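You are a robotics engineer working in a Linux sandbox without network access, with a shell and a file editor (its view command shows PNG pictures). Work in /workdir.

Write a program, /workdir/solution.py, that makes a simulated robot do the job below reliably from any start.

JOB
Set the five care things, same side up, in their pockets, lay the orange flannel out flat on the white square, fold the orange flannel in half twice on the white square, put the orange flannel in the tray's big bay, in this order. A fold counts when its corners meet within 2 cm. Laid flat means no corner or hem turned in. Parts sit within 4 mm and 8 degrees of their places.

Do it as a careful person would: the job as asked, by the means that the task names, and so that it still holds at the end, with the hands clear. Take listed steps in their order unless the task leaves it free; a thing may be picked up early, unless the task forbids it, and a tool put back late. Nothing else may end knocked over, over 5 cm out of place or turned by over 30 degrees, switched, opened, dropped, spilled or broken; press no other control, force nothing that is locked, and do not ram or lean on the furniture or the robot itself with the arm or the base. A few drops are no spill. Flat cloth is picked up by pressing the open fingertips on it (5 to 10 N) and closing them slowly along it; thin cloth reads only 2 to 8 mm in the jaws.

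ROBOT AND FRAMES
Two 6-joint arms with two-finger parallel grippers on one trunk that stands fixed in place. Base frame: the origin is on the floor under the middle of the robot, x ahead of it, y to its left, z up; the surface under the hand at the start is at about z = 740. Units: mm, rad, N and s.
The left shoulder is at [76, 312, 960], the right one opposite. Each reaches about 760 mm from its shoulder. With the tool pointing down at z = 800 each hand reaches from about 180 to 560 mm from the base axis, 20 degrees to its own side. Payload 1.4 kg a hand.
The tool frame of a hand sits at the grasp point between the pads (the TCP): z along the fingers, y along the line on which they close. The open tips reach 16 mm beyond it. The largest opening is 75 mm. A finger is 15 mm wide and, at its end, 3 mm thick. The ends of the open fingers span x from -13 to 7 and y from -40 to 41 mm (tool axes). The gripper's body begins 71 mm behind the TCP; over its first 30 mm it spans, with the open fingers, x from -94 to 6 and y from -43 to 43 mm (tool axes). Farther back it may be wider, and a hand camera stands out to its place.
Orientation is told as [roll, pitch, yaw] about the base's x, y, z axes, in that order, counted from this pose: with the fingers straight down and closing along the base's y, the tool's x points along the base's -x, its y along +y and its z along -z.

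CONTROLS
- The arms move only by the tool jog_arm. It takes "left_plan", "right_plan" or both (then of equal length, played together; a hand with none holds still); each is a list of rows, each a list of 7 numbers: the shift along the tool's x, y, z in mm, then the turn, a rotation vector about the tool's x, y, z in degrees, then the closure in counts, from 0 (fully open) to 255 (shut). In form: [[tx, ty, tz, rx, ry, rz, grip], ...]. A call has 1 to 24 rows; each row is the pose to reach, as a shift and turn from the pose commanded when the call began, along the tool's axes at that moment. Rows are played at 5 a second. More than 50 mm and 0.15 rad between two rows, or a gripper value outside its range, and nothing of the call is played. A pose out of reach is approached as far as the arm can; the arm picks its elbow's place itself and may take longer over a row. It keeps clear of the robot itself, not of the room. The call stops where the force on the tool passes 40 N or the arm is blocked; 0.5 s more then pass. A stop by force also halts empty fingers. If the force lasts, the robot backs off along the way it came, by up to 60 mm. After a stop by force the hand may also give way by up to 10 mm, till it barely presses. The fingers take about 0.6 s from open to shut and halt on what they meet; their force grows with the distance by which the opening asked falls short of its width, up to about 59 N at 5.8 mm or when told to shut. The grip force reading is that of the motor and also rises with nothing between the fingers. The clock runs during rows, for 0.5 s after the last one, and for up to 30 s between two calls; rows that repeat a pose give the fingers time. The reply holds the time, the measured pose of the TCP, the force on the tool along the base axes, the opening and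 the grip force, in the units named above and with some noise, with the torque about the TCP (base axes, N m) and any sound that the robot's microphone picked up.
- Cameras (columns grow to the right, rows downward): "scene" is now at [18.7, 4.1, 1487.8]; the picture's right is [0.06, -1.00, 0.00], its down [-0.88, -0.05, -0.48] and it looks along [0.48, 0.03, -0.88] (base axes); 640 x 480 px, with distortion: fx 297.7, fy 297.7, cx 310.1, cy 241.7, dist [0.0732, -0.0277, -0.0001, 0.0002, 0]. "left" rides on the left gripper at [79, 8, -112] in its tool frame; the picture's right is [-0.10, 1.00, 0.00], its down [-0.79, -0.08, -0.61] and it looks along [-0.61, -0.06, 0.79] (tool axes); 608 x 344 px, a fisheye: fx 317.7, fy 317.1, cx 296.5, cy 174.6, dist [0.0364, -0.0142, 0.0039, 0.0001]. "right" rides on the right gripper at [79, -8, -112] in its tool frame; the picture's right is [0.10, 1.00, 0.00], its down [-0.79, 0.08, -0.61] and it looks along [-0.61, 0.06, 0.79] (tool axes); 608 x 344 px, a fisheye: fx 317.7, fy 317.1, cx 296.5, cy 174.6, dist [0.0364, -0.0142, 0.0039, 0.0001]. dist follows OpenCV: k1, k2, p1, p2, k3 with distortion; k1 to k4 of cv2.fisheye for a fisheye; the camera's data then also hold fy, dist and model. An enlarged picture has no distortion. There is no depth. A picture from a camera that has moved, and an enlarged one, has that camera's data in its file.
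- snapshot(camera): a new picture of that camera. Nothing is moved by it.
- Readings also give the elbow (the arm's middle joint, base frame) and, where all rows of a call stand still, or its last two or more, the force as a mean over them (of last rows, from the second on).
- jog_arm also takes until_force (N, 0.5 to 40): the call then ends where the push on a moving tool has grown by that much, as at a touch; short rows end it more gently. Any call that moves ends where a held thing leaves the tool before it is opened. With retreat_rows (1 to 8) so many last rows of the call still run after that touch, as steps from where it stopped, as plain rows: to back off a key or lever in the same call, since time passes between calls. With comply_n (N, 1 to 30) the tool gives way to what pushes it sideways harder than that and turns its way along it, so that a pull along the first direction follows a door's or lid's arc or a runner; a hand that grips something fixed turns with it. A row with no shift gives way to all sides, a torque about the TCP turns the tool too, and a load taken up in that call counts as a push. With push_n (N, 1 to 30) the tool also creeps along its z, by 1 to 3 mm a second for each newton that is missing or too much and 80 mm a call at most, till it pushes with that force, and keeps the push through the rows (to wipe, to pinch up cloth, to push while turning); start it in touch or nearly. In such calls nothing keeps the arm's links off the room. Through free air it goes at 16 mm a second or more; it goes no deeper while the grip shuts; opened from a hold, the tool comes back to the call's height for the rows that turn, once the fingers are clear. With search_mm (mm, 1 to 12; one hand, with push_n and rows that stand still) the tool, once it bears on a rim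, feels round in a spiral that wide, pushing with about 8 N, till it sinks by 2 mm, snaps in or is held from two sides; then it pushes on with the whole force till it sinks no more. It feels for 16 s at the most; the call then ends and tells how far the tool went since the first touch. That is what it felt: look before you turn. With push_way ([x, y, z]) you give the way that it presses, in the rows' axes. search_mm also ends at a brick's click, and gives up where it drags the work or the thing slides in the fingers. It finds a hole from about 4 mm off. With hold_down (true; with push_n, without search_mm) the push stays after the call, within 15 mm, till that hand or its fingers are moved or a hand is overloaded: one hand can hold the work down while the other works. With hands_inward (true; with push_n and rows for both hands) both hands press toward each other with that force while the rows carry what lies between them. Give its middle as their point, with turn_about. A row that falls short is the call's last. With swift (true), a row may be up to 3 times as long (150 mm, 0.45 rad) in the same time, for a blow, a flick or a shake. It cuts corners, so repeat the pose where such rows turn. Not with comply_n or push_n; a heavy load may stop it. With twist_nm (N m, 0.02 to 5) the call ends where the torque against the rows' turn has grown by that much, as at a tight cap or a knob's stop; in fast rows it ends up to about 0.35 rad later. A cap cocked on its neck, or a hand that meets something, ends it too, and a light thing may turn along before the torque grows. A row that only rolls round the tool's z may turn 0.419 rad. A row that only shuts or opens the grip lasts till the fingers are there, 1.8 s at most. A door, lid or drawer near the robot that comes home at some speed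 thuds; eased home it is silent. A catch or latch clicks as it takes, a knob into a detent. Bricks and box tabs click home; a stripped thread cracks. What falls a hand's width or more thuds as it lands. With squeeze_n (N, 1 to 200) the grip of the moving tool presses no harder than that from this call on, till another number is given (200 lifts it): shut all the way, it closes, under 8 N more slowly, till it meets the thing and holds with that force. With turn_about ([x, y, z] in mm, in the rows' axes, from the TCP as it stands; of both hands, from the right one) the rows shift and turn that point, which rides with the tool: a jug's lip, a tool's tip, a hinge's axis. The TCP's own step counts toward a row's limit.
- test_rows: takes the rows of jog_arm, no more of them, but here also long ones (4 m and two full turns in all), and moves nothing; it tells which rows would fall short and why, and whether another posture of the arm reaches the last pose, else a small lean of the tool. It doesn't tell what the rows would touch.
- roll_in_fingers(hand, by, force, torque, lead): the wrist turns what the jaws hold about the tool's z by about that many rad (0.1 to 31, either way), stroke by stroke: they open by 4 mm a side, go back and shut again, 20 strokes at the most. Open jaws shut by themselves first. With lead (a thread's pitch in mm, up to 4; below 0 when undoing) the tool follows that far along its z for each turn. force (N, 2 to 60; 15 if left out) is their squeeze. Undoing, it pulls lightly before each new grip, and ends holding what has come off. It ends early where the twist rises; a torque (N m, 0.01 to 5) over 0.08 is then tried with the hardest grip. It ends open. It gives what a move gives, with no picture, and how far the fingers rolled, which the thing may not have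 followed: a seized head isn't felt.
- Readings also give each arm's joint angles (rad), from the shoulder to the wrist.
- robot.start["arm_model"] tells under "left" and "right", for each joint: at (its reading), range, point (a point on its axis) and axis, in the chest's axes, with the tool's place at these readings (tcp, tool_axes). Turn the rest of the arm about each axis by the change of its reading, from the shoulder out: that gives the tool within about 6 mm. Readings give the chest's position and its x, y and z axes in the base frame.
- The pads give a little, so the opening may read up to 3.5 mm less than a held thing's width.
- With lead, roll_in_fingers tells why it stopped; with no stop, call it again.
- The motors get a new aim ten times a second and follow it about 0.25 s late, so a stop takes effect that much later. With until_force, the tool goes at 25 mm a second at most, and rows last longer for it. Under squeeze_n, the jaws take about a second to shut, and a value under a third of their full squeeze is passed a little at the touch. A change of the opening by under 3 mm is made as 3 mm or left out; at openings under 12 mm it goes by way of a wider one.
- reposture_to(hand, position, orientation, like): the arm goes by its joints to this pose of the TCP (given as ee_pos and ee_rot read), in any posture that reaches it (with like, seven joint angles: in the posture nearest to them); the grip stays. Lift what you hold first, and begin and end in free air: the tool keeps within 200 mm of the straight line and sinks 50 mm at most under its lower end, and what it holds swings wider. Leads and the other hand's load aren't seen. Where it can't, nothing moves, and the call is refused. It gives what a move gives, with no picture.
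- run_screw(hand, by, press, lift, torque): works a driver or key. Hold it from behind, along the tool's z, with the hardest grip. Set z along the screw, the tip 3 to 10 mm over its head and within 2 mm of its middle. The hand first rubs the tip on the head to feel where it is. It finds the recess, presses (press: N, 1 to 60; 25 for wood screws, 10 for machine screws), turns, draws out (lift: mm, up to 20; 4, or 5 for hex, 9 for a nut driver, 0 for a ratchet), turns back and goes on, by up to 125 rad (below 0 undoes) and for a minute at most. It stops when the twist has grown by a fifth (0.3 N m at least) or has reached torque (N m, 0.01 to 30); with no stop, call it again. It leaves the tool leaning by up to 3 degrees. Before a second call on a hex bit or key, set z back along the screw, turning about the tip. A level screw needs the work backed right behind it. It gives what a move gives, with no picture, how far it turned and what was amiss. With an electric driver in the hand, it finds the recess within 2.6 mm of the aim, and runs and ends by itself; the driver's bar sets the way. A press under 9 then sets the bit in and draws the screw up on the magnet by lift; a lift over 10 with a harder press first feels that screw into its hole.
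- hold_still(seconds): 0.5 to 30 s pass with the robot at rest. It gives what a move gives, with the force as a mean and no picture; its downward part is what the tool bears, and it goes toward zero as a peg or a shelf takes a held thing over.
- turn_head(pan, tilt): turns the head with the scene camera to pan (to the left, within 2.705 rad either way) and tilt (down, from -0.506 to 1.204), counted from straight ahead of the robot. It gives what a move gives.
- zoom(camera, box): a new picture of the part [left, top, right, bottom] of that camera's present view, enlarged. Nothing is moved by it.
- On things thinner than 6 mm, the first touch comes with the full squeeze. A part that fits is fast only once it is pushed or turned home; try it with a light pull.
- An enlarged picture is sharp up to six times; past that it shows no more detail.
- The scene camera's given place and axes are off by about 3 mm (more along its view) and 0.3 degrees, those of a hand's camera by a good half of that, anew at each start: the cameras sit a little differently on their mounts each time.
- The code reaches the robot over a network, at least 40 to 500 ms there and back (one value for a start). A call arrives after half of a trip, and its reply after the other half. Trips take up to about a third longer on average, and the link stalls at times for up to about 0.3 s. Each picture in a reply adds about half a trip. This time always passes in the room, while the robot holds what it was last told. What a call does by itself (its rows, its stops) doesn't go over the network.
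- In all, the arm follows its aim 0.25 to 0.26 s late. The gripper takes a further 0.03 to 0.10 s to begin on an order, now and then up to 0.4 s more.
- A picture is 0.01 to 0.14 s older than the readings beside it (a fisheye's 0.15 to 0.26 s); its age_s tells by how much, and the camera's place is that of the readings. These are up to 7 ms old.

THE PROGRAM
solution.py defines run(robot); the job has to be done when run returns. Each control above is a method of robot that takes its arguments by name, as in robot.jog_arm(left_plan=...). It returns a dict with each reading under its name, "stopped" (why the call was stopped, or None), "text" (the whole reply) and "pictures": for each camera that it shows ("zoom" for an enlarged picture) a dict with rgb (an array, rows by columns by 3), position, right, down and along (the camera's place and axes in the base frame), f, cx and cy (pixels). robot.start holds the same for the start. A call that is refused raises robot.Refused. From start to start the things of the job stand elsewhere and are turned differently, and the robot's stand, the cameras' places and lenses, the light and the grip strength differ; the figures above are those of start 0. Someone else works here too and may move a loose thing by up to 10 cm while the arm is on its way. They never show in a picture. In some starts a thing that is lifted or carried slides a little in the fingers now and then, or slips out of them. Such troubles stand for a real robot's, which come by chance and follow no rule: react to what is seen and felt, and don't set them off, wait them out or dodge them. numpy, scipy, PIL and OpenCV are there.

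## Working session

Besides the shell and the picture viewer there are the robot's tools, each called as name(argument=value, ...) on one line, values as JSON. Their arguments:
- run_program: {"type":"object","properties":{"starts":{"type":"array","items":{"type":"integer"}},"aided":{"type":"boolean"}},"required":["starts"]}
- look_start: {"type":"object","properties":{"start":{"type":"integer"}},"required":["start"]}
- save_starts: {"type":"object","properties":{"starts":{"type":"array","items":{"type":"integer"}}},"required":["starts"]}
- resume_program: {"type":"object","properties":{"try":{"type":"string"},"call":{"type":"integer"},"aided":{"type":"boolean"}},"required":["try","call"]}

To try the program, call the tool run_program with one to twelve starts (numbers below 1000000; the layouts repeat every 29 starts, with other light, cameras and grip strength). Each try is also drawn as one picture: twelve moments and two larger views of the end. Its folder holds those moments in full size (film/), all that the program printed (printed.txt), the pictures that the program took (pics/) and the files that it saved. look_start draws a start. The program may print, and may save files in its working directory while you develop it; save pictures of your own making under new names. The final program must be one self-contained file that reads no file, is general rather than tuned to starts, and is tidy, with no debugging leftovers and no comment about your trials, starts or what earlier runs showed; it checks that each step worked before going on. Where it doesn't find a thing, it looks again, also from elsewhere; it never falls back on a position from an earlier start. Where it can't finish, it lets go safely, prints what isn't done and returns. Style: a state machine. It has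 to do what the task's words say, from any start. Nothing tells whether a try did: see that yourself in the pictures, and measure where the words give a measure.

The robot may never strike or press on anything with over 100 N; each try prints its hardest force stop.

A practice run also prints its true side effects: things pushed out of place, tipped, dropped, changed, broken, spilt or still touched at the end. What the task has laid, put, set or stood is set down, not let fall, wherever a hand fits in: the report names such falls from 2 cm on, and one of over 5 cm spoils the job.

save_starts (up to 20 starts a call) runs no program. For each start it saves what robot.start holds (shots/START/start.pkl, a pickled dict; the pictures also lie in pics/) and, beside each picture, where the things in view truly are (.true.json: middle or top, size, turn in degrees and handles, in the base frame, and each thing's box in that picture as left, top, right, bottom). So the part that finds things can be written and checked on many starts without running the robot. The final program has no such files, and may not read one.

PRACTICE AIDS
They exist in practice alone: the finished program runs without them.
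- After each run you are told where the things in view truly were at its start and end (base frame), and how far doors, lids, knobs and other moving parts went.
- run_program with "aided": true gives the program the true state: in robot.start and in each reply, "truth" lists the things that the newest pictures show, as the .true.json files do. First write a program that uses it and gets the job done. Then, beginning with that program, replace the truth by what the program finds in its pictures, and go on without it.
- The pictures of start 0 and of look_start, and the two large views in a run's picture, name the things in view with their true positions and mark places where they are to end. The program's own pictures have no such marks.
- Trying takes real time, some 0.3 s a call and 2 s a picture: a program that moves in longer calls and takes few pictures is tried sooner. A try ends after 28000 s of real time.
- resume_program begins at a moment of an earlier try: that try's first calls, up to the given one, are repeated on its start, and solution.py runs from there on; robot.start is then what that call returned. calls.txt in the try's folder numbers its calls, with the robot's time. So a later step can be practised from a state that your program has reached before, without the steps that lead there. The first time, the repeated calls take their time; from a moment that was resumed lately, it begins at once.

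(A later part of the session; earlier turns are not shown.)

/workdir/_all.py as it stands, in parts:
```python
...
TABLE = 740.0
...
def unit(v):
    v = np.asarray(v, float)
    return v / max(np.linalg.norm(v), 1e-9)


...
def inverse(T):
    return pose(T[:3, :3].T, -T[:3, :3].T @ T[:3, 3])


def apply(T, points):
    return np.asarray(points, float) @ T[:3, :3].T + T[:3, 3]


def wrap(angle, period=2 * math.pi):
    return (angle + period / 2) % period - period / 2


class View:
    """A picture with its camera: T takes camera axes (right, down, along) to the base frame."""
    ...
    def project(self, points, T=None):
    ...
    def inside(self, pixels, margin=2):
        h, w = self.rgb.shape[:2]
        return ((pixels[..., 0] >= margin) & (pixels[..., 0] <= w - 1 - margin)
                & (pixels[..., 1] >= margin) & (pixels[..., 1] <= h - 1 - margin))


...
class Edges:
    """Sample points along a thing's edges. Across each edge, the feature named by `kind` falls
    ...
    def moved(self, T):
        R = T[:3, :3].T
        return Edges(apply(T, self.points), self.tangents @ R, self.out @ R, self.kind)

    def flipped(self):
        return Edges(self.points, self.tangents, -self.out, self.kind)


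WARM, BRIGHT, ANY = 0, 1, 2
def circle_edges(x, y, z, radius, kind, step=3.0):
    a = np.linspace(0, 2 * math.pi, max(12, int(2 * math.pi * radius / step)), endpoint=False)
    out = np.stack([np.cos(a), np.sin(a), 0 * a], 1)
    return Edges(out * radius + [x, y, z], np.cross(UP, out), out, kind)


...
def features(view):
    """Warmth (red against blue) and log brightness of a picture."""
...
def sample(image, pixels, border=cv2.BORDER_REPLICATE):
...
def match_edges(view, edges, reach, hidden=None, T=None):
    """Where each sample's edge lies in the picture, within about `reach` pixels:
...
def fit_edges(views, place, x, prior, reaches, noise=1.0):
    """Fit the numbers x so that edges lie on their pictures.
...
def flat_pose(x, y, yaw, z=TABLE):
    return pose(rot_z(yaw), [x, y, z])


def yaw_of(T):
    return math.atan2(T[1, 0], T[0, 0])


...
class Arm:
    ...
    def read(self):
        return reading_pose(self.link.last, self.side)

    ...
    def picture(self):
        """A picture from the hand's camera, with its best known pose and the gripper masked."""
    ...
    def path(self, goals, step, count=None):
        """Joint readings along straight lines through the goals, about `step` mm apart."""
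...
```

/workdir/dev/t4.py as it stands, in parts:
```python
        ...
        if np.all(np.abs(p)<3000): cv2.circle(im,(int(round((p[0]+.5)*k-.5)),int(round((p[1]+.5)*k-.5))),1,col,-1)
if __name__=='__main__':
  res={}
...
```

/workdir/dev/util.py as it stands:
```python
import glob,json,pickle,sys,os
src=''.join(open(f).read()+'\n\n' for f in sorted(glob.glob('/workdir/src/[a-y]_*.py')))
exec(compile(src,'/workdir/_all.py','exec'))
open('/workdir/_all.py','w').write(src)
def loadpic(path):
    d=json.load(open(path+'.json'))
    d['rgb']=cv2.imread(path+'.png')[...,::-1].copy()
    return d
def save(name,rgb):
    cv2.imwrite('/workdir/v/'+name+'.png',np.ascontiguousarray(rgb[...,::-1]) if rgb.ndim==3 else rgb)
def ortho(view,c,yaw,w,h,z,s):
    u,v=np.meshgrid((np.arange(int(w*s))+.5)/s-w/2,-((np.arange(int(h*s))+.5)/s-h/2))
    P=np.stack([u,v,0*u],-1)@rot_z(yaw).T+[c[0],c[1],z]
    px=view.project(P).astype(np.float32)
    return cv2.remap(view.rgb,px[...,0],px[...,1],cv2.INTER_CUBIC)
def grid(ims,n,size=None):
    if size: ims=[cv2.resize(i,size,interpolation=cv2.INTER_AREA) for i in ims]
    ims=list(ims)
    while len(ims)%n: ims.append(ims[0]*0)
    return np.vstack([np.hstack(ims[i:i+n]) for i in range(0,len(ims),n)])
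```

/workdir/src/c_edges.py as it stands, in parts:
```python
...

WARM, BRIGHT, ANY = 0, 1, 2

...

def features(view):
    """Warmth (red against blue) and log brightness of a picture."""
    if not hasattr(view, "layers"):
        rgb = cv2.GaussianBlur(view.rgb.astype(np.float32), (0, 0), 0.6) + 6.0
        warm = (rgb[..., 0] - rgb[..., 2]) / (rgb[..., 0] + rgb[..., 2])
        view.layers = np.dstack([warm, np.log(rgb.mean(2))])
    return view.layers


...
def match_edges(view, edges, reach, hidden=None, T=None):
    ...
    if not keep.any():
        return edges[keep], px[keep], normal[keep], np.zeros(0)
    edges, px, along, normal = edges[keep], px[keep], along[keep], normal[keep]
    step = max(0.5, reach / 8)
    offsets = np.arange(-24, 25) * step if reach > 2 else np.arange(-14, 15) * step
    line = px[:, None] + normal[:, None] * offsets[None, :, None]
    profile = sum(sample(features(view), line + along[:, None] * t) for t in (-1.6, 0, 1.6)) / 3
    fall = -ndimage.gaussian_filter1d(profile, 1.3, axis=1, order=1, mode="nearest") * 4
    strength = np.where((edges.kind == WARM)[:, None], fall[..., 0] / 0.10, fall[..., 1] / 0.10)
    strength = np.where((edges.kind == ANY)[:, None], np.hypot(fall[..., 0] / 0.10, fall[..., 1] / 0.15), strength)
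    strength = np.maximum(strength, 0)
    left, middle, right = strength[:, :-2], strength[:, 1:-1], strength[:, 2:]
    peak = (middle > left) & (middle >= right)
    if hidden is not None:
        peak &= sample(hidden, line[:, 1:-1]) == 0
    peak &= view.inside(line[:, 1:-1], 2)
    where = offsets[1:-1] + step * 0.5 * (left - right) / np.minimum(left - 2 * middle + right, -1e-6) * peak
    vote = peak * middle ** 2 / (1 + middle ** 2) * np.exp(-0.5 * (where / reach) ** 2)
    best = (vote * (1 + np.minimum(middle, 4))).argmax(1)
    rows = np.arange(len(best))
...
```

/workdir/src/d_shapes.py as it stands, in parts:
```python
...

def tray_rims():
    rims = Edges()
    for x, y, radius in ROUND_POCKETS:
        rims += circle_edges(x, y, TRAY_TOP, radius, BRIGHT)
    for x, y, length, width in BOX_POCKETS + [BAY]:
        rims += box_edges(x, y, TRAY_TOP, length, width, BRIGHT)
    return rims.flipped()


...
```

run_program(starts=[10,17,20,22,24,28], aided=true)

```text
start 10: the program ran to its end; ended at 84 s after 60 calls; force stops 0; side effects: none; picture: runs/036_start10/film.png
truly, at the start (base frame, mm): wooden care tray middle [470.0, -234.0, 751.0], turned -2.0 degrees; small wax tin middle [578.0, 304.0, 753.0], turned 6.0 degrees; crepe eraser middle [598.0, -394.0, 754.0], turned 88.0 degrees; small wax tin middle [396.0, -542.0, 753.0], turned 74.0 degrees; cream jar middle [652.0, 352.0, 764.0], turned -18.0 degrees; welt brush middle [452.0, 435.0, 758.0], turned -118.0 degrees; orange flannel middle [541.0, 135.0, 749.0], its own corners [[448.0, 49.0, 741.0], [583.0, -20.0, 743.0], [638.0, 222.0, 741.0], [496.0, 286.0, 741.0]], 57% lying open; white square top [397.0, 130.0, 740.0], turned -90.0 degrees; tray's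 big bay top [404.0, -232.0, 745.0], turned -2.0 degrees
truly, at the end (base frame, mm): wooden care tray middle [470.0, -234.0, 751.0], turned -2.0 degrees; small wax tin middle [578.0, 304.0, 753.0], turned 6.0 degrees; crepe eraser middle [598.0, -394.0, 754.0], turned 88.0 degrees; small wax tin middle [396.0, -542.0, 753.0], turned 74.0 degrees; cream jar middle [600.0, 381.0, 764.0], turned -12.0 degrees; welt brush middle [452.0, 435.0, 758.0], turned -118.0 degrees; orange flannel middle [541.0, 135.0, 749.0], its own corners [[448.0, 49.0, 741.0], [583.0, -20.0, 743.0], [638.0, 222.0, 741.0], [496.0, 286.0, 741.0]], 57% lying open; white square top [397.0, 130.0, 740.0], turned -90.0 degrees; tray's big bay top [404.0, -232.0, 745.0], turned -2.0 degrees

start 17: the program ran to its end; ended at 89 s after 62 calls; force stops 0; side effects: none; picture: runs/036_start17/film.png
truly, at the start (base frame, mm): wooden care tray middle [424.0, -185.0, 751.0], turned 1.0 degrees; small wax tin middle [569.0, 519.0, 753.0], turned 93.0 degrees; crepe eraser middle [463.0, -356.0, 754.0], turned 160.0 degrees; small wax tin middle [346.0, -372.0, 753.0], turned 64.0 degrees; cream jar middle [575.0, 368.0, 764.0], turned 15.0 degrees; welt brush middle [380.0, 365.0, 758.0], turned 3.0 degrees; orange flannel middle [520.0, 157.0, 749.0], its own corners [[427.0, 71.0, 741.0], [563.0, 2.0, 743.0], [618.0, 243.0, 741.0], [475.0, 308.0, 741.0]], 57% lying open; white square top [397.0, 180.0, 740.0], turned -90.0 degrees; tray's big bay top [358.0, -186.0, 745.0], turned 1.0 degrees
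truly, at the end (base frame, mm): wooden care tray middle [424.0, -185.0, 751.0], turned 1.0 degrees; small wax tin middle [569.0, 519.0, 753.0], turned 93.0 degrees; crepe eraser middle [463.0, -356.0, 754.0], turned 160.0 degrees; small wax tin middle [346.0, -372.0, 753.0], turned 64.0 degrees; cream jar middle [575.0, 368.0, 764.0], turned 15.0 degrees; welt brush middle [380.0, 365.0, 758.0], turned 3.0 degrees; orange flannel middle [520.0, 157.0, 749.0], its own corners [[427.0, 71.0, 741.0], [563.0, 2.0, 743.0], [618.0, 243.0, 741.0], [475.0, 308.0, 741.0]], 57% lying open; white square top [397.0, 180.0, 740.0], turned -90.0 degrees; tray's big bay top [358.0, -186.0, 745.0], turned 1.0 degrees

start 20: the program ran to its end; ended at 72 s after 60 calls; force stops 0; side effects: none; picture: runs/036_start20/film.png
truly, at the start (base frame, mm): wooden care tray middle [580.0, -205.0, 751.0], turned -94.0 degrees; small wax tin middle [635.0, 321.0, 753.0], turned -126.0 degrees; crepe eraser middle [411.0, -199.0, 754.0], turned 59.0 degrees; small wax tin middle [351.0, -519.0, 753.0], turned -99.0 degrees; cream jar middle [526.0, 343.0, 764.0], turned -121.0 degrees; welt brush middle [322.0, 322.0, 758.0], turned 142.0 degrees; orange flannel middle [470.0, 141.0, 749.0], its own corners [[373.0, 59.0, 741.0], [504.0, -16.0, 743.0], [572.0, 223.0, 741.0], [432.0, 294.0, 741.0]], 57% lying open; white square top [347.0, 130.0, 740.0], turned -90.0 degrees; tray's big bay top [584.0, -139.0, 745.0], turned -94.0 degrees
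truly, at the end (base frame, mm): wooden care tray middle [580.0, -205.0, 751.0], turned -94.0 degrees; small wax tin middle [635.0, 321.0, 753.0], turned -126.0 degrees; crepe eraser middle [425.0, -131.0, 754.0], turned 55.0 degrees; small wax tin middle [351.0, -519.0, 753.0], turned -99.0 degrees; cream jar middle [526.0, 343.0, 764.0], turned -121.0 degrees; welt brush middle [322.0, 322.0, 758.0], turned 142.0 degrees; orange flannel middle [470.0, 141.0, 749.0], its own corners [[373.0, 59.0, 741.0], [504.0, -16.0, 743.0], [572.0, 223.0, 741.0], [432.0, 294.0, 741.0]], 57% lying open; white square top [347.0, 130.0, 740.0], turned -90.0 degrees; tray's big bay top [584.0, -139.0, 745.0], turned -94.0 degrees

start 22: the program ran to its end; ended at 63 s after 54 calls; force stops 0; side effects: none; picture: runs/036_start22/film.png
truly, at the start (base frame, mm): wooden care tray middle [670.0, -215.0, 751.0], turned -146.0 degrees; small wax tin middle [404.0, 314.0, 753.0], turned -70.0 degrees; crepe eraser middle [493.0, -552.0, 754.0], turned 146.0 degrees; small wax tin middle [305.0, -264.0, 753.0], turned 45.0 degrees; cream jar middle [257.0, 312.0, 764.0], turned -56.0 degrees; welt brush middle [380.0, 483.0, 758.0], turned 28.0 degrees; orange flannel middle [536.0, 150.0, 749.0], its own corners [[455.0, 53.0, 741.0], [600.0, 3.0, 742.0], [621.0, 249.0, 741.0], [471.0, 294.0, 741.0]], 58% lying open; white square top [347.0, 130.0, 740.0], turned -90.0 degrees; tray's big bay top [725.0, -178.0, 745.0], turned -146.0 degrees
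truly, at the end (base frame, mm): wooden care tray middle [670.0, -215.0, 751.0], turned -146.0 degrees; small wax tin middle [404.0, 314.0, 753.0], turned -70.0 degrees; crepe eraser middle [493.0, -552.0, 754.0], turned 146.0 degrees; small wax tin middle [305.0, -264.0, 753.0], turned 45.0 degrees; cream jar middle [257.0, 312.0, 764.0], turned -56.0 degrees; welt brush middle [380.0, 483.0, 758.0], turned 28.0 degrees; orange flannel middle [536.0, 150.0, 749.0], its own corners [[455.0, 53.0, 741.0], [600.0, 3.0, 742.0], [621.0, 249.0, 741.0], [471.0, 294.0, 741.0]], 58% lying open; white square top [347.0, 130.0, 740.0], turned -90.0 degrees; tray's big bay top [725.0, -178.0, 745.0], turned -146.0 degrees

start 24: the program ran to its end; ended at 74 s after 60 calls; force stops 0; side effects: none; picture: runs/036_start24/film.png
truly, at the start (base frame, mm): wooden care tray middle [540.0, -171.0, 751.0], turned -33.0 degrees; small wax tin middle [487.0, 498.0, 753.0], turned -98.0 degrees; crepe eraser middle [360.0, -453.0, 754.0], turned 97.0 degrees; small wax tin middle [604.0, -457.0, 753.0], turned 81.0 degrees; cream jar middle [365.0, 398.0, 764.0], turned -35.0 degrees; welt brush middle [722.0, 287.0, 758.0], turned -65.0 degrees; orange flannel middle [477.0, 169.0, 749.0], its own corners [[377.0, 91.0, 741.0], [507.0, 11.0, 743.0], [580.0, 248.0, 741.0], [442.0, 323.0, 741.0]], 57% lying open; white square top [347.0, 180.0, 740.0], turned -90.0 degrees; tray's big bay top [484.0, -135.0, 745.0], turned -33.0 degrees
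truly, at the end (base frame, mm): wooden care tray middle [540.0, -171.0, 751.0], turned -33.0 degrees; small wax tin middle [487.0, 498.0, 753.0], turned -98.0 degrees; crepe eraser middle [360.0, -453.0, 754.0], turned 97.0 degrees; small wax tin middle [604.0, -457.0, 753.0], turned 81.0 degrees; cream jar middle [365.0, 398.0, 764.0], turned -35.0 degrees; welt brush middle [722.0, 287.0, 758.0], turned -65.0 degrees; orange flannel middle [477.0, 169.0, 749.0], its own corners [[377.0, 91.0, 741.0], [507.0, 11.0, 743.0], [580.0, 248.0, 741.0], [442.0, 323.0, 741.0]], 57% lying open; white square top [347.0, 180.0, 740.0], turned -90.0 degrees; tray's big bay top [484.0, -135.0, 745.0], turned -33.0 degrees

start 28: the program ran to its end; ended at 88 s after 54 calls; force stops 0; side effects: none; picture: runs/036_start28/film.png
truly, at the start (base frame, mm): wooden care tray middle [672.0, -240.0, 751.0], turned 169.0 degrees; small wax tin middle [417.0, 384.0, 753.0], turned 74.0 degrees; crepe eraser middle [382.0, -487.0, 754.0], turned 148.0 degrees; small wax tin middle [224.0, -191.0, 753.0], turned -128.0 degrees; cream jar middle [511.0, 484.0, 764.0], turned -9.0 degrees; welt brush middle [529.0, 369.0, 758.0], turned -73.0 degrees; orange flannel middle [474.0, 129.0, 749.0], its own corners [[370.0, 55.0, 741.0], [498.0, -30.0, 743.0], [580.0, 203.0, 741.0], [446.0, 284.0, 741.0]], 57% lying open; white square top [347.0, 130.0, 740.0], turned -90.0 degrees; tray's big bay top [737.0, -253.0, 745.0], turned 169.0 degrees
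truly, at the end (base frame, mm): wooden care tray middle [672.0, -240.0, 751.0], turned 169.0 degrees; small wax tin middle [417.0, 384.0, 753.0], turned 74.0 degrees; small wax tin middle [224.0, -191.0, 753.0], turned -128.0 degrees; cream jar middle [511.0, 484.0, 764.0], turned -9.0 degrees; welt brush middle [529.0, 369.0, 758.0], turned -73.0 degrees; orange flannel middle [474.0, 129.0, 749.0], its own corners [[370.0, 55.0, 741.0], [498.0, -30.0, 743.0], [580.0, 203.0, 741.0], [446.0, 284.0, 741.0]], 57% lying open; white square top [347.0, 130.0, 740.0], turned -90.0 degrees; tray's big bay top [737.0, -253.0, 745.0], turned 169.0 degrees
```

```bash
cd /workdir && cat > /tmp/t.py <<'E'
exec(open('/workdir/dev/util.py').read())
ims=[]
for n in (10,20,22,24):
    fs=sorted(glob.glob(f'/workdir/runs/036_start{n}/pics/*zoom.png'))[:5]
    for f in fs:
        im=cv2.imread(f)[...,::-1][110:370,190:450]; ims.append(im)
save('o',grid(ims,5))
E
python3 /tmp/t.py; ls runs/036_start10/pics | grep png | tr '\n' ' '; grep -v errors runs/036_start10/notes.txt | tail -14 | cut -c1-200
```

```text
000_left.png 000_right.png 000_scene.png 003_scene.png 004_zoom.png 005_zoom.png 006_zoom.png 007_zoom.png 008_zoom.png 009_zoom.png 010_zoom.png 013_left.png 015_left.png 018_left.png 020_left.png 023_left.png 027_right.png 029_right.png 032_right.png 034_right.png 039_left.png 042_left.png 047_right.png 049_right.png 054_right.png 056_right.png 061_left.png 064_left.png 068_left.png 071_left.png [27] right [1.72, -0.69, -1.27] [0.33, 0.06, 0.24] 0.94 674
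[29] right [0.84, 0.43, -1.15] [0.23, -0.06, 0.12] 0.91 885
[29] skip
[33] PIC small wax tin 33 left 0.25
[35] PIC small wax tin 35 left 0.2
[39] PIC crepe eraser 39 right 0.35
[41] PIC crepe eraser 41 right 0.35
[45] PIC small wax tin 45 right 0.0
[47] PIC small wax tin 47 right 0.0
[51] PIC cream jar 51 left 0.5
[53] PIC cream jar 53 left 0.55
[57] PIC welt brush 57 left 0.0
[59] PIC welt brush 59 left 0.0
[60] CAL {'left': [-0.00157, -0.01336, 0.02426, -0.01197, -0.0264, -0.02385, 2.83143, 0.93796, 1.01143, -1.51873, 0.72867, 0.25137, -0.00172, -0.00342, 2e-05], 'right': [0.00171, -0.00589, 0.00159, 0.
```

View /workdir/v/o.png

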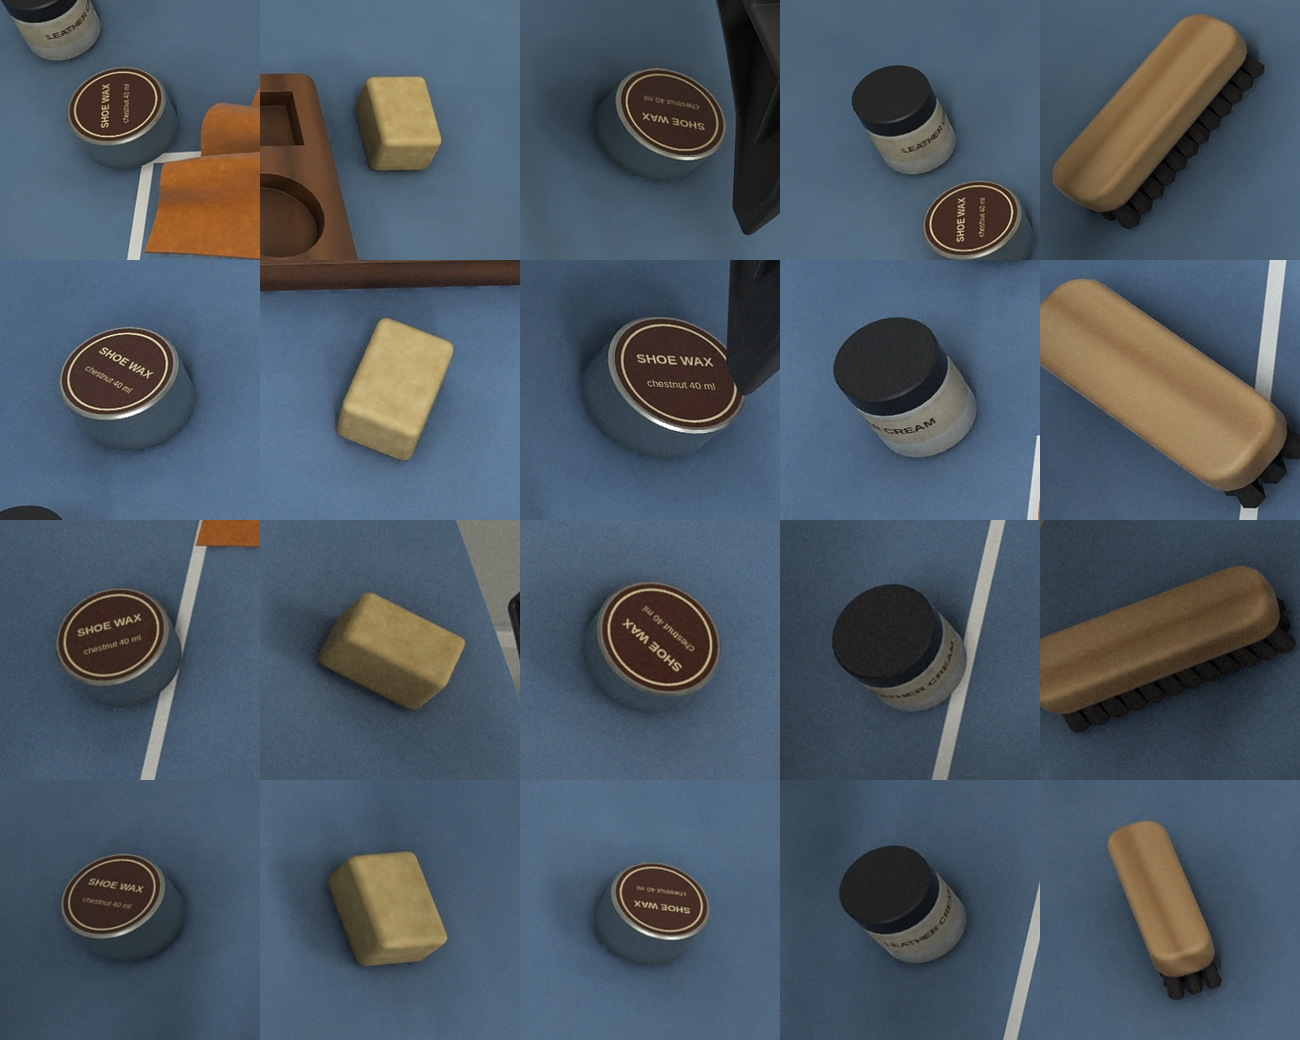

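```bash
cd /workdir && cat > /tmp/t.py <<'E'
exec(open('/workdir/dev/util.py').read())
ims=[]
for n in (10,24):
    fs=sorted(glob.glob(f'/workdir/runs/036_start{n}/pics/*left.png')+glob.glob(f'/workdir/runs/036_start{n}/pics/*right.png'))[-10:]
    for f in (fs if n==10 else fs[1::2]):
        im=cv2.imread(f)[...,::-1][:,104:504]; ims.append(im)
save('o',grid(ims,5,(280,241)))
E
python3 /tmp/t.py
```

```text
(no output)
```

View /workdir/v/o.png

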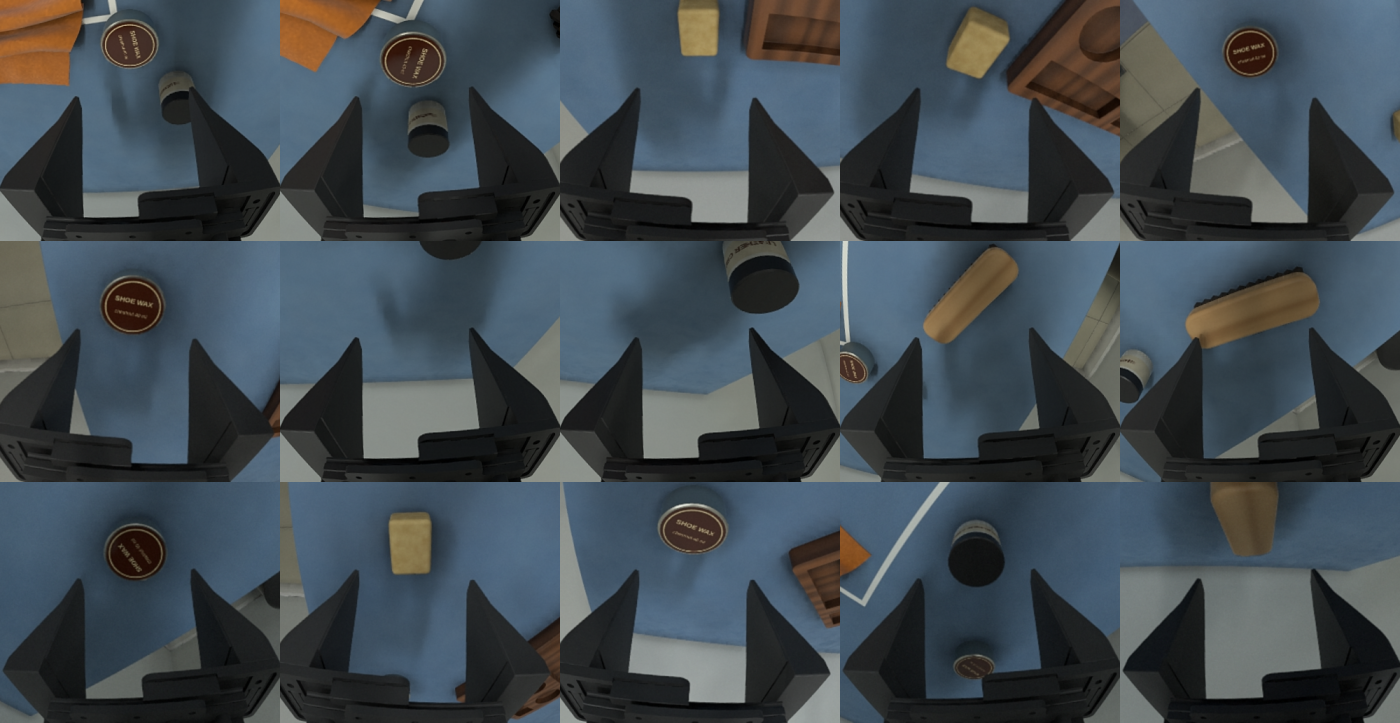

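```bash
cd /workdir && cat > dev/data.py <<'E'
exec(open('/workdir/dev/util.py').read())
def shot(n):
    st=pickle.load(open(f'/workdir/shots/{n}/start.pkl','rb'))
    t=json.load(open(glob.glob(f'/workdir/shots/{n}/pics/*scene.true.json')[0]))['things']
    return st,t
def tr(t,key): return [x for x in t if key in x['name'] and 'goal' not in x['name'] and ('bay' not in x['name'] or key=='bay')]
def runlog(run):
    d=glob.glob(f'/workdir/runs/{run}/')[0]
    st,LOG,extra=pickle.load(open(d+'log.pkl','rb'))
    fs=sorted(glob.glob(d+'pics/*.png'),key=lambda f:int(os.path.basename(f).split('_')[0]))
    fs=[f for f in fs if not os.path.basename(f).startswith('000_')]
    out=[];k=0;last=st
    for name,args,rec in LOG:
        if 'left_ee_pos' in rec: last=rec
        for c,p in (rec.get('pictures') or {}).items():
            p=dict(p); p['rgb']=cv2.imread(fs[k])[...,::-1].copy(); k+=1
            out.append(dict(cam=c,args=args,pic=p,truth=rec.get('truth'),last=last,file=fs[k-1]))
    return st,out
E
cat > /tmp/t.py <<'E'
exec(open('/workdir/dev/data.py').read())
S={}
def col(v,pts):
    px=v.project(pts); c=sample(np.log(v.rgb.astype(np.float32)+4),px); return np.median(c,0)
def feat(c): return np.array([c[0]-c[1],c[2]-c[1],c[1]])
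def disc(c,r,z):
    g=np.mgrid[-r:r:9j,-r:r:9j].reshape(2,-1).T; g=g[np.hypot(*g.T)<=r]; return np.c_[g+c[:2],np.full(len(g),TABLE+z)]
def add(v,t,tag,only=None):
    L=np.log(v.rgb.astype(np.float32)+4).reshape(-1,3); blue=(L[:,2]-L[:,0]>0.25)&(L[:,1]>3.4)
    if blue.sum()<2000: return
    tb=np.median(L[blue],0); S.setdefault(tag+' table',[]).append(feat(tb))
    for key,r,z in(('tin',17,26),('jar',14,48),('brush',11,37),('eraser',11,28),('tray',40,5),('orange',40,8)):
        for x in tr(t,key):
            p=disc(np.array(x['centre']),r,z)
            if not v.inside(v.project(p)).all(): continue
            if hasattr(v,'hidden') and sample(v.hidden,v.project(p)).any(): continue
            S.setdefault(tag+' '+key,[]).append(feat(col(v,p)-tb))
for n in range(29):
    st,t=shot(n); add(View(st['pictures']['scene']),t,'scene')
for n in (10,17,20,22,24,28):
    st,pics=runlog(f'036_start{n}')
    for p in pics:
        if p['cam']=='zoom': add(View(p['pic']),p['truth'],'zoom')
for k in sorted(S):
    a=np.array(S[k]); print(k,len(a),'med',np.median(a,0).round(2),'p10',np.percentile(a,10,0).round(2),'p90',np.percentile(a,90,0).round(2))
st,t=shot(0); print([ (x['name'],x.get('size')) for x in t])
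E
python3 /tmp/t.py
```

```text
scene brush 29 med [ 0.45 -0.56  0.12] p10 [ 0.44 -0.58 -0.16] p90 [ 0.47 -0.54  0.18]
scene eraser 29 med [ 0.36 -0.59  0.41] p10 [ 0.35 -0.61  0.33] p90 [ 0.37 -0.57  0.49]
scene jar 29 med [ 0.21 -0.19 -0.9 ] p10 [ 0.19 -0.21 -0.95] p90 [ 0.22 -0.18 -0.85]
scene orange 29 med [ 0.74 -0.86 -0.24] p10 [ 0.58 -0.9  -0.5 ] p90 [ 0.76 -0.54 -0.15]
scene table 29 med [-0.24  0.2   4.66] p10 [-0.28  0.16  4.56] p90 [-0.2   0.24  4.78]
scene tin 58 med [ 0.57 -0.4  -0.68] p10 [ 0.49 -0.45 -0.81] p90 [ 0.63 -0.35 -0.56]
scene tray 29 med [ 0.57 -0.49 -0.47] p10 [ 0.55 -0.52 -0.63] p90 [ 0.59 -0.47 -0.42]
zoom brush 10 med [ 0.45 -0.57  0.19] p10 [ 0.45 -0.59  0.11] p90 [ 0.46 -0.56  0.22]
zoom eraser 9 med [ 0.36 -0.59  0.38] p10 [ 0.36 -0.6   0.26] p90 [ 0.37 -0.58  0.43]
zoom jar 15 med [ 0.21 -0.2  -0.88] p10 [ 0.19 -0.21 -0.92] p90 [ 0.22 -0.19 -0.8 ]
zoom orange 6 med [ 0.74 -0.92 -0.12] p10 [ 0.72 -0.93 -0.18] p90 [ 0.76 -0.89 -0.05]
zoom table 42 med [-0.24  0.19  4.67] p10 [-0.28  0.15  4.53] p90 [-0.22  0.23  4.77]
zoom tin 20 med [ 0.61 -0.34 -0.79] p10 [ 0.58 -0.39 -0.91] p90 [ 0.67 -0.33 -0.74]
zoom tray 6 med [ 0.58 -0.51 -0.49] p10 [ 0.57 -0.52 -0.54] p90 [ 0.59 -0.49 -0.46]
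[('wooden care tray', [332.0, 220.0, 22.0]), ('small wax tin', [54.0, 54.0, 26.0]), ('crepe eraser', [34.0, 50.0, 28.0]), ('small wax tin', [54.0, 54.0, 26.0]), ('cream jar', [43.0, 43.0, 48.0]), ('welt brush', [36.0, 112.0, 37.0]), ('orange flannel', None), ('white square', [340.0, 340.0]), ("tray's big bay", [182.0, 202.0])]
```

```bash
cd /workdir && cat > /tmp/t.py <<'E'
exec(open('/workdir/dev/data.py').read())
def silhouette(cloud, eye, kind, step=2.5):
    ahead = unit(cloud.mean(0) - eye)
    right = unit(np.cross(ahead, [0.3, 0.9, 0.1]))
    rays = cloud - eye
    flat = rays @ np.array([right, np.cross(ahead, right)]).T / (rays @ ahead)[:, None]
    ring = cloud[cv2.convexHull(flat.astype(np.float32), returnPoints=False)[:, 0]]
    ring = np.vstack([ring, ring[:1]])
    run = np.concatenate([[0], np.cumsum(np.linalg.norm(np.diff(ring, axis=0), axis=1))])
    at = lambda s: np.stack([np.interp(s % run[-1], run, ring[:, k]) for k in range(3)], 1)
    s = np.arange(0, run[-1], step)
    points, tangents = at(s), at(s + 1) - at(s - 1)
    tangents /= np.linalg.norm(tangents, axis=1, keepdims=True)
    out = np.cross(tangents, points - eye)
    out *= (np.sign((out * (points - cloud.mean(0))).sum(1)) / np.linalg.norm(out, axis=1))[:, None]
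    return Edges(points, tangents, out, kind)
def rounded_box(a,b,z0,z1,r):
    e, t = np.meshgrid(np.linspace(-1, 1, 13) * math.pi / 2, np.arange(24) * math.pi / 12 + 0.01)
    ball = np.stack([np.cos(e) * np.cos(t), np.cos(e) * np.sin(t), np.sin(e) + 1e-6], -1).reshape(-1, 3)
    return ball * r + np.sign(ball) * [a / 2 - r, b / 2 - r, (z1 - z0) / 2 - r] + [0, 0, (z0 + z1) / 2]
def drum(r,z0,z1): return np.vstack([circle_edges(0,0,z,r,0,1.5).points for z in(z0,z1)])
data={}
for n in (10,17,20,22,24,28):
    st,pics=runlog(f'036_start{n}')
    things=pickle.load(open(f'/workdir/runs/036_start{n}/things.pkl','rb'))
    for p,t in zip([p for p in pics if p['cam']=='zoom'],things):
        key=[k for k in('tin','jar','brush','eraser') if k in t['name']][0]
        data.setdefault(key,[]).append((View(p['pic']),t))
def fit(v,t,model):
    c=t['centre']; x0=np.array([c[0],c[1],math.radians(t['yaw'])])
    x,info,share,n=fit_edges([(v,lambda T,cam:model(apply(inverse(T),cam[:3,3])),None)],lambda x,i:(flat_pose(*x),v.T),x0,lambda x:(x-x0)/[20,20,.3],[16,10,6,4,3,2,1.5,1])
    T=flat_pose(*x); e=model(apply(inverse(T),v.T[:3,3])).moved(T)
    e,target,normal,w=match_edges(v,e,3); r=((target-v.project(e.points))*normal).sum(1)
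    k=v.f[0]/np.linalg.norm(T[:3,3]-v.T[:3,3])
    return T,share,np.average(r,weights=w)/k,np.average(np.abs(r),weights=w)/k,w.mean()
def rep(key,name,model):
    R=[fit(v,t,model) for v,t in data[key]]
    print(key,name,np.array([r[1:] for r in R]).mean(0).round(2),'dyaw',np.std([wrap(math.degrees(yaw_of(r[0]))-t['yaw'],180) for r,(v,t) in zip(R,data[key])]).round(2))
if __name__=='__main__':
  for r in (2,3,4): rep('eraser',r,lambda eye:silhouette(rounded_box(34,50,0,28,r),eye,WARM))
  for z0 in (15,17,19):
    for r in (6,7.5,9): rep('brush',(z0,r),lambda eye:silhouette(rounded_box(36,112,z0,37,r),eye,WARM))
  for z0 in (34,36,38): rep('jar',z0,lambda eye:silhouette(drum(21.5,z0,48),eye,BRIGHT).flipped())
  prof=[]
  for v,t in data['tin']:
    T=fit(v,t,lambda eye:circle_edges(0,0,26,24,WARM))[0]
    a=np.linspace(0,6.28,90); rr=np.arange(18,29,.5)
    pts=np.stack([rr[:,None]*np.cos(a),rr[:,None]*np.sin(a),26+0*rr[:,None]*a],-1)
    prof.append(np.median(sample(features(v),v.project(apply(T,pts))),1))
  print(np.c_[rr,np.median(prof,0)].round(2).T)
E
python3 /tmp/t.py; cp /tmp/t.py dev/shape.py
```

```text
eraser 2 [ 0.6  -0.45  0.55  0.72] dyaw 2.75
eraser 3 [ 0.85 -0.22  0.29  0.81] dyaw 1.01
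eraser 4 [0.95 0.16 0.21 0.83] dyaw 0.24
brush (15, 6) [ 0.53 -0.05  0.55  0.55] dyaw 0.22
brush (15, 7.5) [0.46 0.11 0.59 0.56] dyaw 0.75
brush (15, 9) [0.48 0.19 0.56 0.55] dyaw 0.33
brush (17, 6) [0.5  0.08 0.6  0.55] dyaw 0.51
brush (17, 7.5) [0.44 0.2  0.62 0.53] dyaw 0.78
brush (17, 9) [0.46 0.13 0.53 0.53] dyaw 0.33
brush (19, 6) [0.44 0.14 0.61 0.52] dyaw 0.8
brush (19, 7.5) [0.44 0.13 0.57 0.54] dyaw 0.33
brush (19, 9) [0.48 0.09 0.46 0.52] dyaw 0.31
jar 34 [0.6  0.49 0.51 0.77] dyaw 3.5
jar 36 [0.72 0.38 0.39 0.91] dyaw 4.56
jar 38 [0.97 0.   0.19 0.96] dyaw 3.95
[[18.   18.5  19.   19.5  20.   20.5  21.   21.5  22.   22.5  23.   23.5
  24.   24.5  25.   25.5  26.   26.5  27.   27.5  28.   28.5 ]
 [ 0.25  0.25  0.25  0.25  0.26  0.26  0.25  0.2   0.21  0.21  0.23  0.23
   0.23  0.2   0.1   0.06  0.03 -0.03 -0.1  -0.15 -0.18 -0.18]
 [ 3.95  3.95  3.95  3.95  3.94  3.95  4.05  4.57  4.52  4.5   4.26  3.97
   4.05  4.07  4.38  4.55  4.56  4.62  4.56  4.53  4.48  4.49]]
```

```bash
cd /workdir && cat > /tmp/t2.py <<'E'
__name__='x'
exec(open('/workdir/dev/shape.py').read())
ims=[]
for v,t in data['brush']:
    model=lambda eye:silhouette(rounded_box(36,112,17,37,7),eye,WARM)
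    T=fit(v,t,model)[0]; e=model(apply(inverse(T),v.T[:3,3])).moved(T)
    im=cv2.resize(v.rgb[65:415,145:495],None,fx=1.2,fy=1.2)
    for p in (v.project(e.points)-[145,65]+.5)*1.2-.5: cv2.circle(im,(int(p[0]*8),int(p[1]*8)),6,(255,0,0),-1,cv2.LINE_AA,3)
    ims.append(im)
save('o',grid(ims,3))
E
python3 /tmp/t2.py
```

```text
(no output)
```

View /workdir/v/o.png

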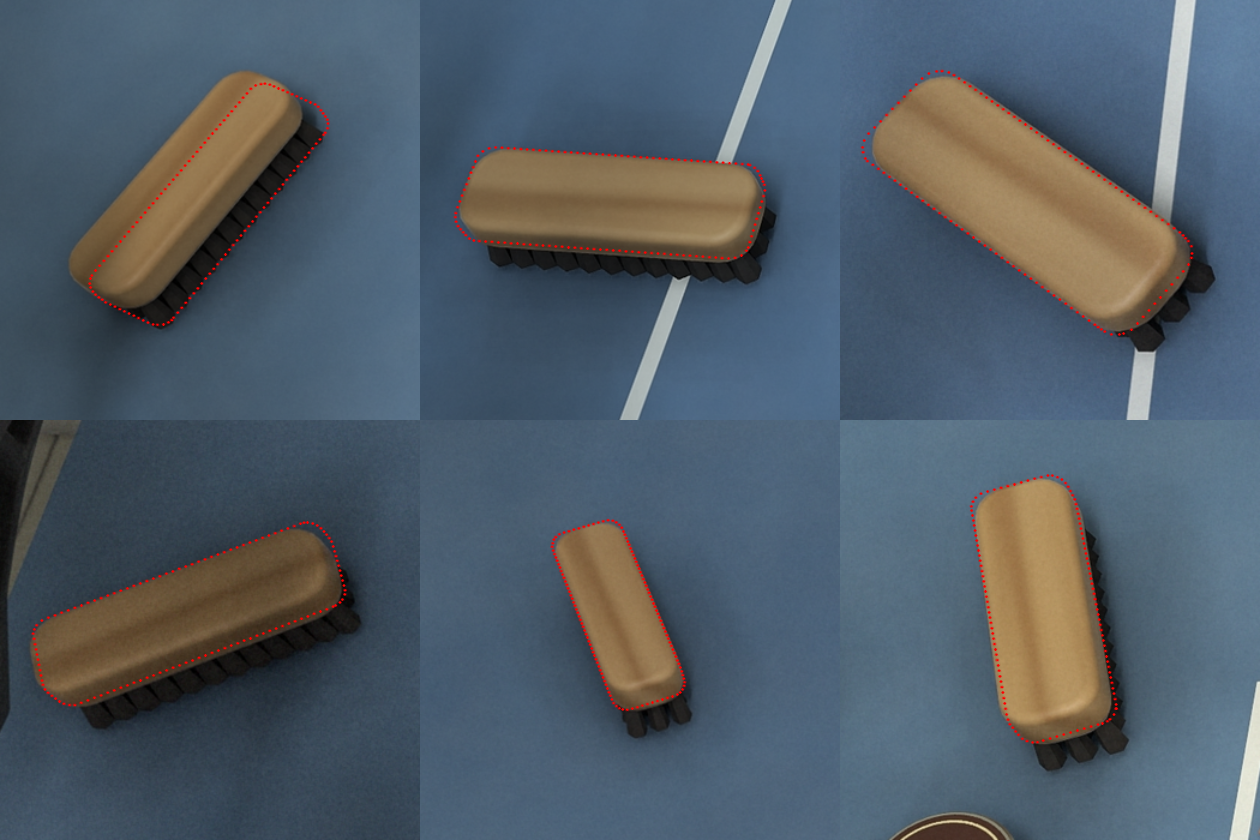

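```bash
cd /workdir && python3 - <<'E'
s=open('src/c_edges.py').read()
s=s.replace("WARM, BRIGHT, ANY = 0, 1, 2","WARM, BRIGHT, GOLD, ANY = 0, 1, 2, 3")
s=s.replace('''"""Warmth (red against blue) and log brightness of a picture."""''','''"""A picture's warmth (red against blue), log brightness and goldenness."""''')
s=s.replace("view.layers = np.dstack([warm, np.log(rgb.mean(2))])","view.layers = np.dstack([warm, np.log(rgb.mean(2)), rgb @ np.float32([1, 1, -1.5]) / 300])")
s=s.replace('''    strength = np.where((edges.kind == WARM)[:, None], fall[..., 0] / 0.10, fall[..., 1] / 0.10)
    strength = np.where((edges.kind == ANY)[:, None], np.hypot(fall[..., 0] / 0.10, fall[..., 1] / 0.15), strength)
    strength = np.maximum(strength, 0)
''','''    fall = np.dstack([fall, np.hypot(fall[..., 0], fall[..., 1] / 1.5)])
    strength = np.maximum(fall[np.arange(len(edges)), :, edges.kind] / 0.10, 0)
''')
s=s.replace('''def features(view):''','''def silhouette(cloud, eye, kind, step=2.5):
    """The outline of a convex cloud of points as seen from the eye."""
    ahead = unit(cloud.mean(0) - eye)
    right = unit(np.cross(ahead, np.eye(3)[np.abs(ahead).argmin()]))
    rays = cloud - eye
    flat = rays @ np.array([right, np.cross(ahead, right)]).T / np.maximum(rays @ ahead, 1)[:, None]
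    ring = cloud[cv2.convexHull(flat.astype(np.float32), returnPoints=False)[:, 0]]
    ring = np.vstack([ring, ring[:1]])
    run = np.concatenate([[0], np.cumsum(np.linalg.norm(np.diff(ring, axis=0), axis=1))])

    def at(s):
        return np.stack([np.interp(s % run[-1], run, ring[:, k]) for k in range(3)], 1)

    s = np.arange(0, run[-1], step)
    points, tangents = at(s), at(s + 1) - at(s - 1)
    tangents /= np.linalg.norm(tangents, axis=1, keepdims=True)
    out = np.cross(tangents, points - eye)
    out *= (np.sign((out * (points - cloud.mean(0))).sum(1)) / np.linalg.norm(out, axis=1))[:, None]
    return Edges(points, tangents, out, kind)


def features(view):''')
open('src/c_edges.py','w').write(s)
s=open('src/d_shapes.py').read()
s=s.replace('''def tray_rims():''','''def block(length, width, bottom, top, corner, bevel):
    """Points on a block with round corners and rounded upper and lower edges."""
    rise, turn = np.meshgrid(np.linspace(-1, 1, 10) * math.pi / 2, (np.arange(40) + 0.5) * math.pi / 20)
    out = np.stack([np.cos(turn), np.sin(turn)], -1)
    plan = np.sign(out) * [length / 2 - corner, width / 2 - corner] + out * (corner - bevel * (1 - np.cos(rise)))[..., None]
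    height = np.where(rise > 0, top - bevel, bottom + bevel) + bevel * np.sin(rise)
    return np.dstack([plan, height]).reshape(-1, 3)


def tray_rims():''')
open('src/d_shapes.py','w').write(s)
s=open('dev/shape.py').read()
a=s.index('def silhouette'); b=s.index('def drum')
s=s[:a]+s[b:]
s=s[:s.index("if __name__")].replace("[16,10,6,4,3,2,1.5,1]","[24,16,10,6,4,3,2,1.5,1]")
open('dev/shape.py','w').write(s)
E
cat > /tmp/t2.py <<'E'
exec(open('/workdir/dev/shape.py').read())
for r in (3,3.5,4): rep('eraser',r,lambda eye:silhouette(block(34,50,0,28,r,r),eye,GOLD))
for z0 in (17,19,21):
  for R,b in ((10,3),(10,5),(12,3),(12,5)): rep('brush',(z0,R,b),lambda eye:silhouette(block(36,112,z0,37,R,b),eye,GOLD))
def jar(r):
    def f(eye):
        b=silhouette(drum(r,0,38),eye,ANY); return silhouette(drum(21.5,38,48),eye,BRIGHT).flipped()+b[(b.points[:,2]>5)&(b.points[:,2]<33)]
    return f
for r in (20.5,21,21.5): rep('jar',r,jar(r))
for r in ((24.8,23.1,21.2),(24.6,22.8,21.4),(24.8,22.8,21.6),(24.8,22.6,21.6)): rep('tin',r,lambda eye:circle_edges(0,0,26,r[0],WARM)+circle_edges(0,0,26,r[1],BRIGHT)+circle_edges(0,0,26,r[2],BRIGHT).flipped())
E
python3 /tmp/t2.py
```

```text
eraser 3 [ 0.7  -0.36  0.39  0.71] dyaw 1.32
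eraser 3.5 [ 0.81 -0.23  0.25  0.75] dyaw 0.41
eraser 4 [ 0.97 -0.06  0.15  0.77] dyaw 0.38
brush (17, 10, 3) [ 0.54 -0.53  0.58  0.62] dyaw 1.0
brush (17, 10, 5) [ 0.78 -0.15  0.34  0.71] dyaw 0.26
brush (17, 12, 3) [ 0.63 -0.4   0.46  0.66] dyaw 0.36
brush (17, 12, 5) [0.97 0.   0.21 0.75] dyaw 0.26
brush (19, 10, 3) [ 0.73 -0.35  0.39  0.7 ] dyaw 0.4
brush (19, 10, 5) [0.68 0.11 0.45 0.69] dyaw 0.38
brush (19, 12, 3) [ 0.87 -0.21  0.27  0.73] dyaw 0.45
brush (19, 12, 5) [0.75 0.26 0.36 0.7 ] dyaw 0.35
brush (21, 10, 3) [ 0.7  -0.05  0.41  0.7 ] dyaw 0.33
brush (21, 10, 5) [0.59 0.24 0.49 0.63] dyaw 0.52
brush (21, 12, 3) [0.85 0.1  0.29 0.73] dyaw 0.32
brush (21, 12, 5) [0.65 0.28 0.4  0.63] dyaw 0.33
jar 20.5 [0.8  0.09 0.32 0.9 ] dyaw 4.85
jar 21 [0.96 0.02 0.25 0.92] dyaw 3.9
jar 21.5 [ 0.97 -0.08  0.23  0.92] dyaw 8.4
tin (24.8, 23.1, 21.2) [ 0.93 -0.18  0.23  0.88] dyaw 0.1
tin (24.6, 22.8, 21.4) [0.98 0.06 0.16 0.89] dyaw 0.16
tin (24.8, 22.8, 21.6) [0.97 0.07 0.17 0.88] dyaw 0.15
tin (24.8, 22.6, 21.6) [0.99 0.15 0.22 0.88] dyaw 0.16
```

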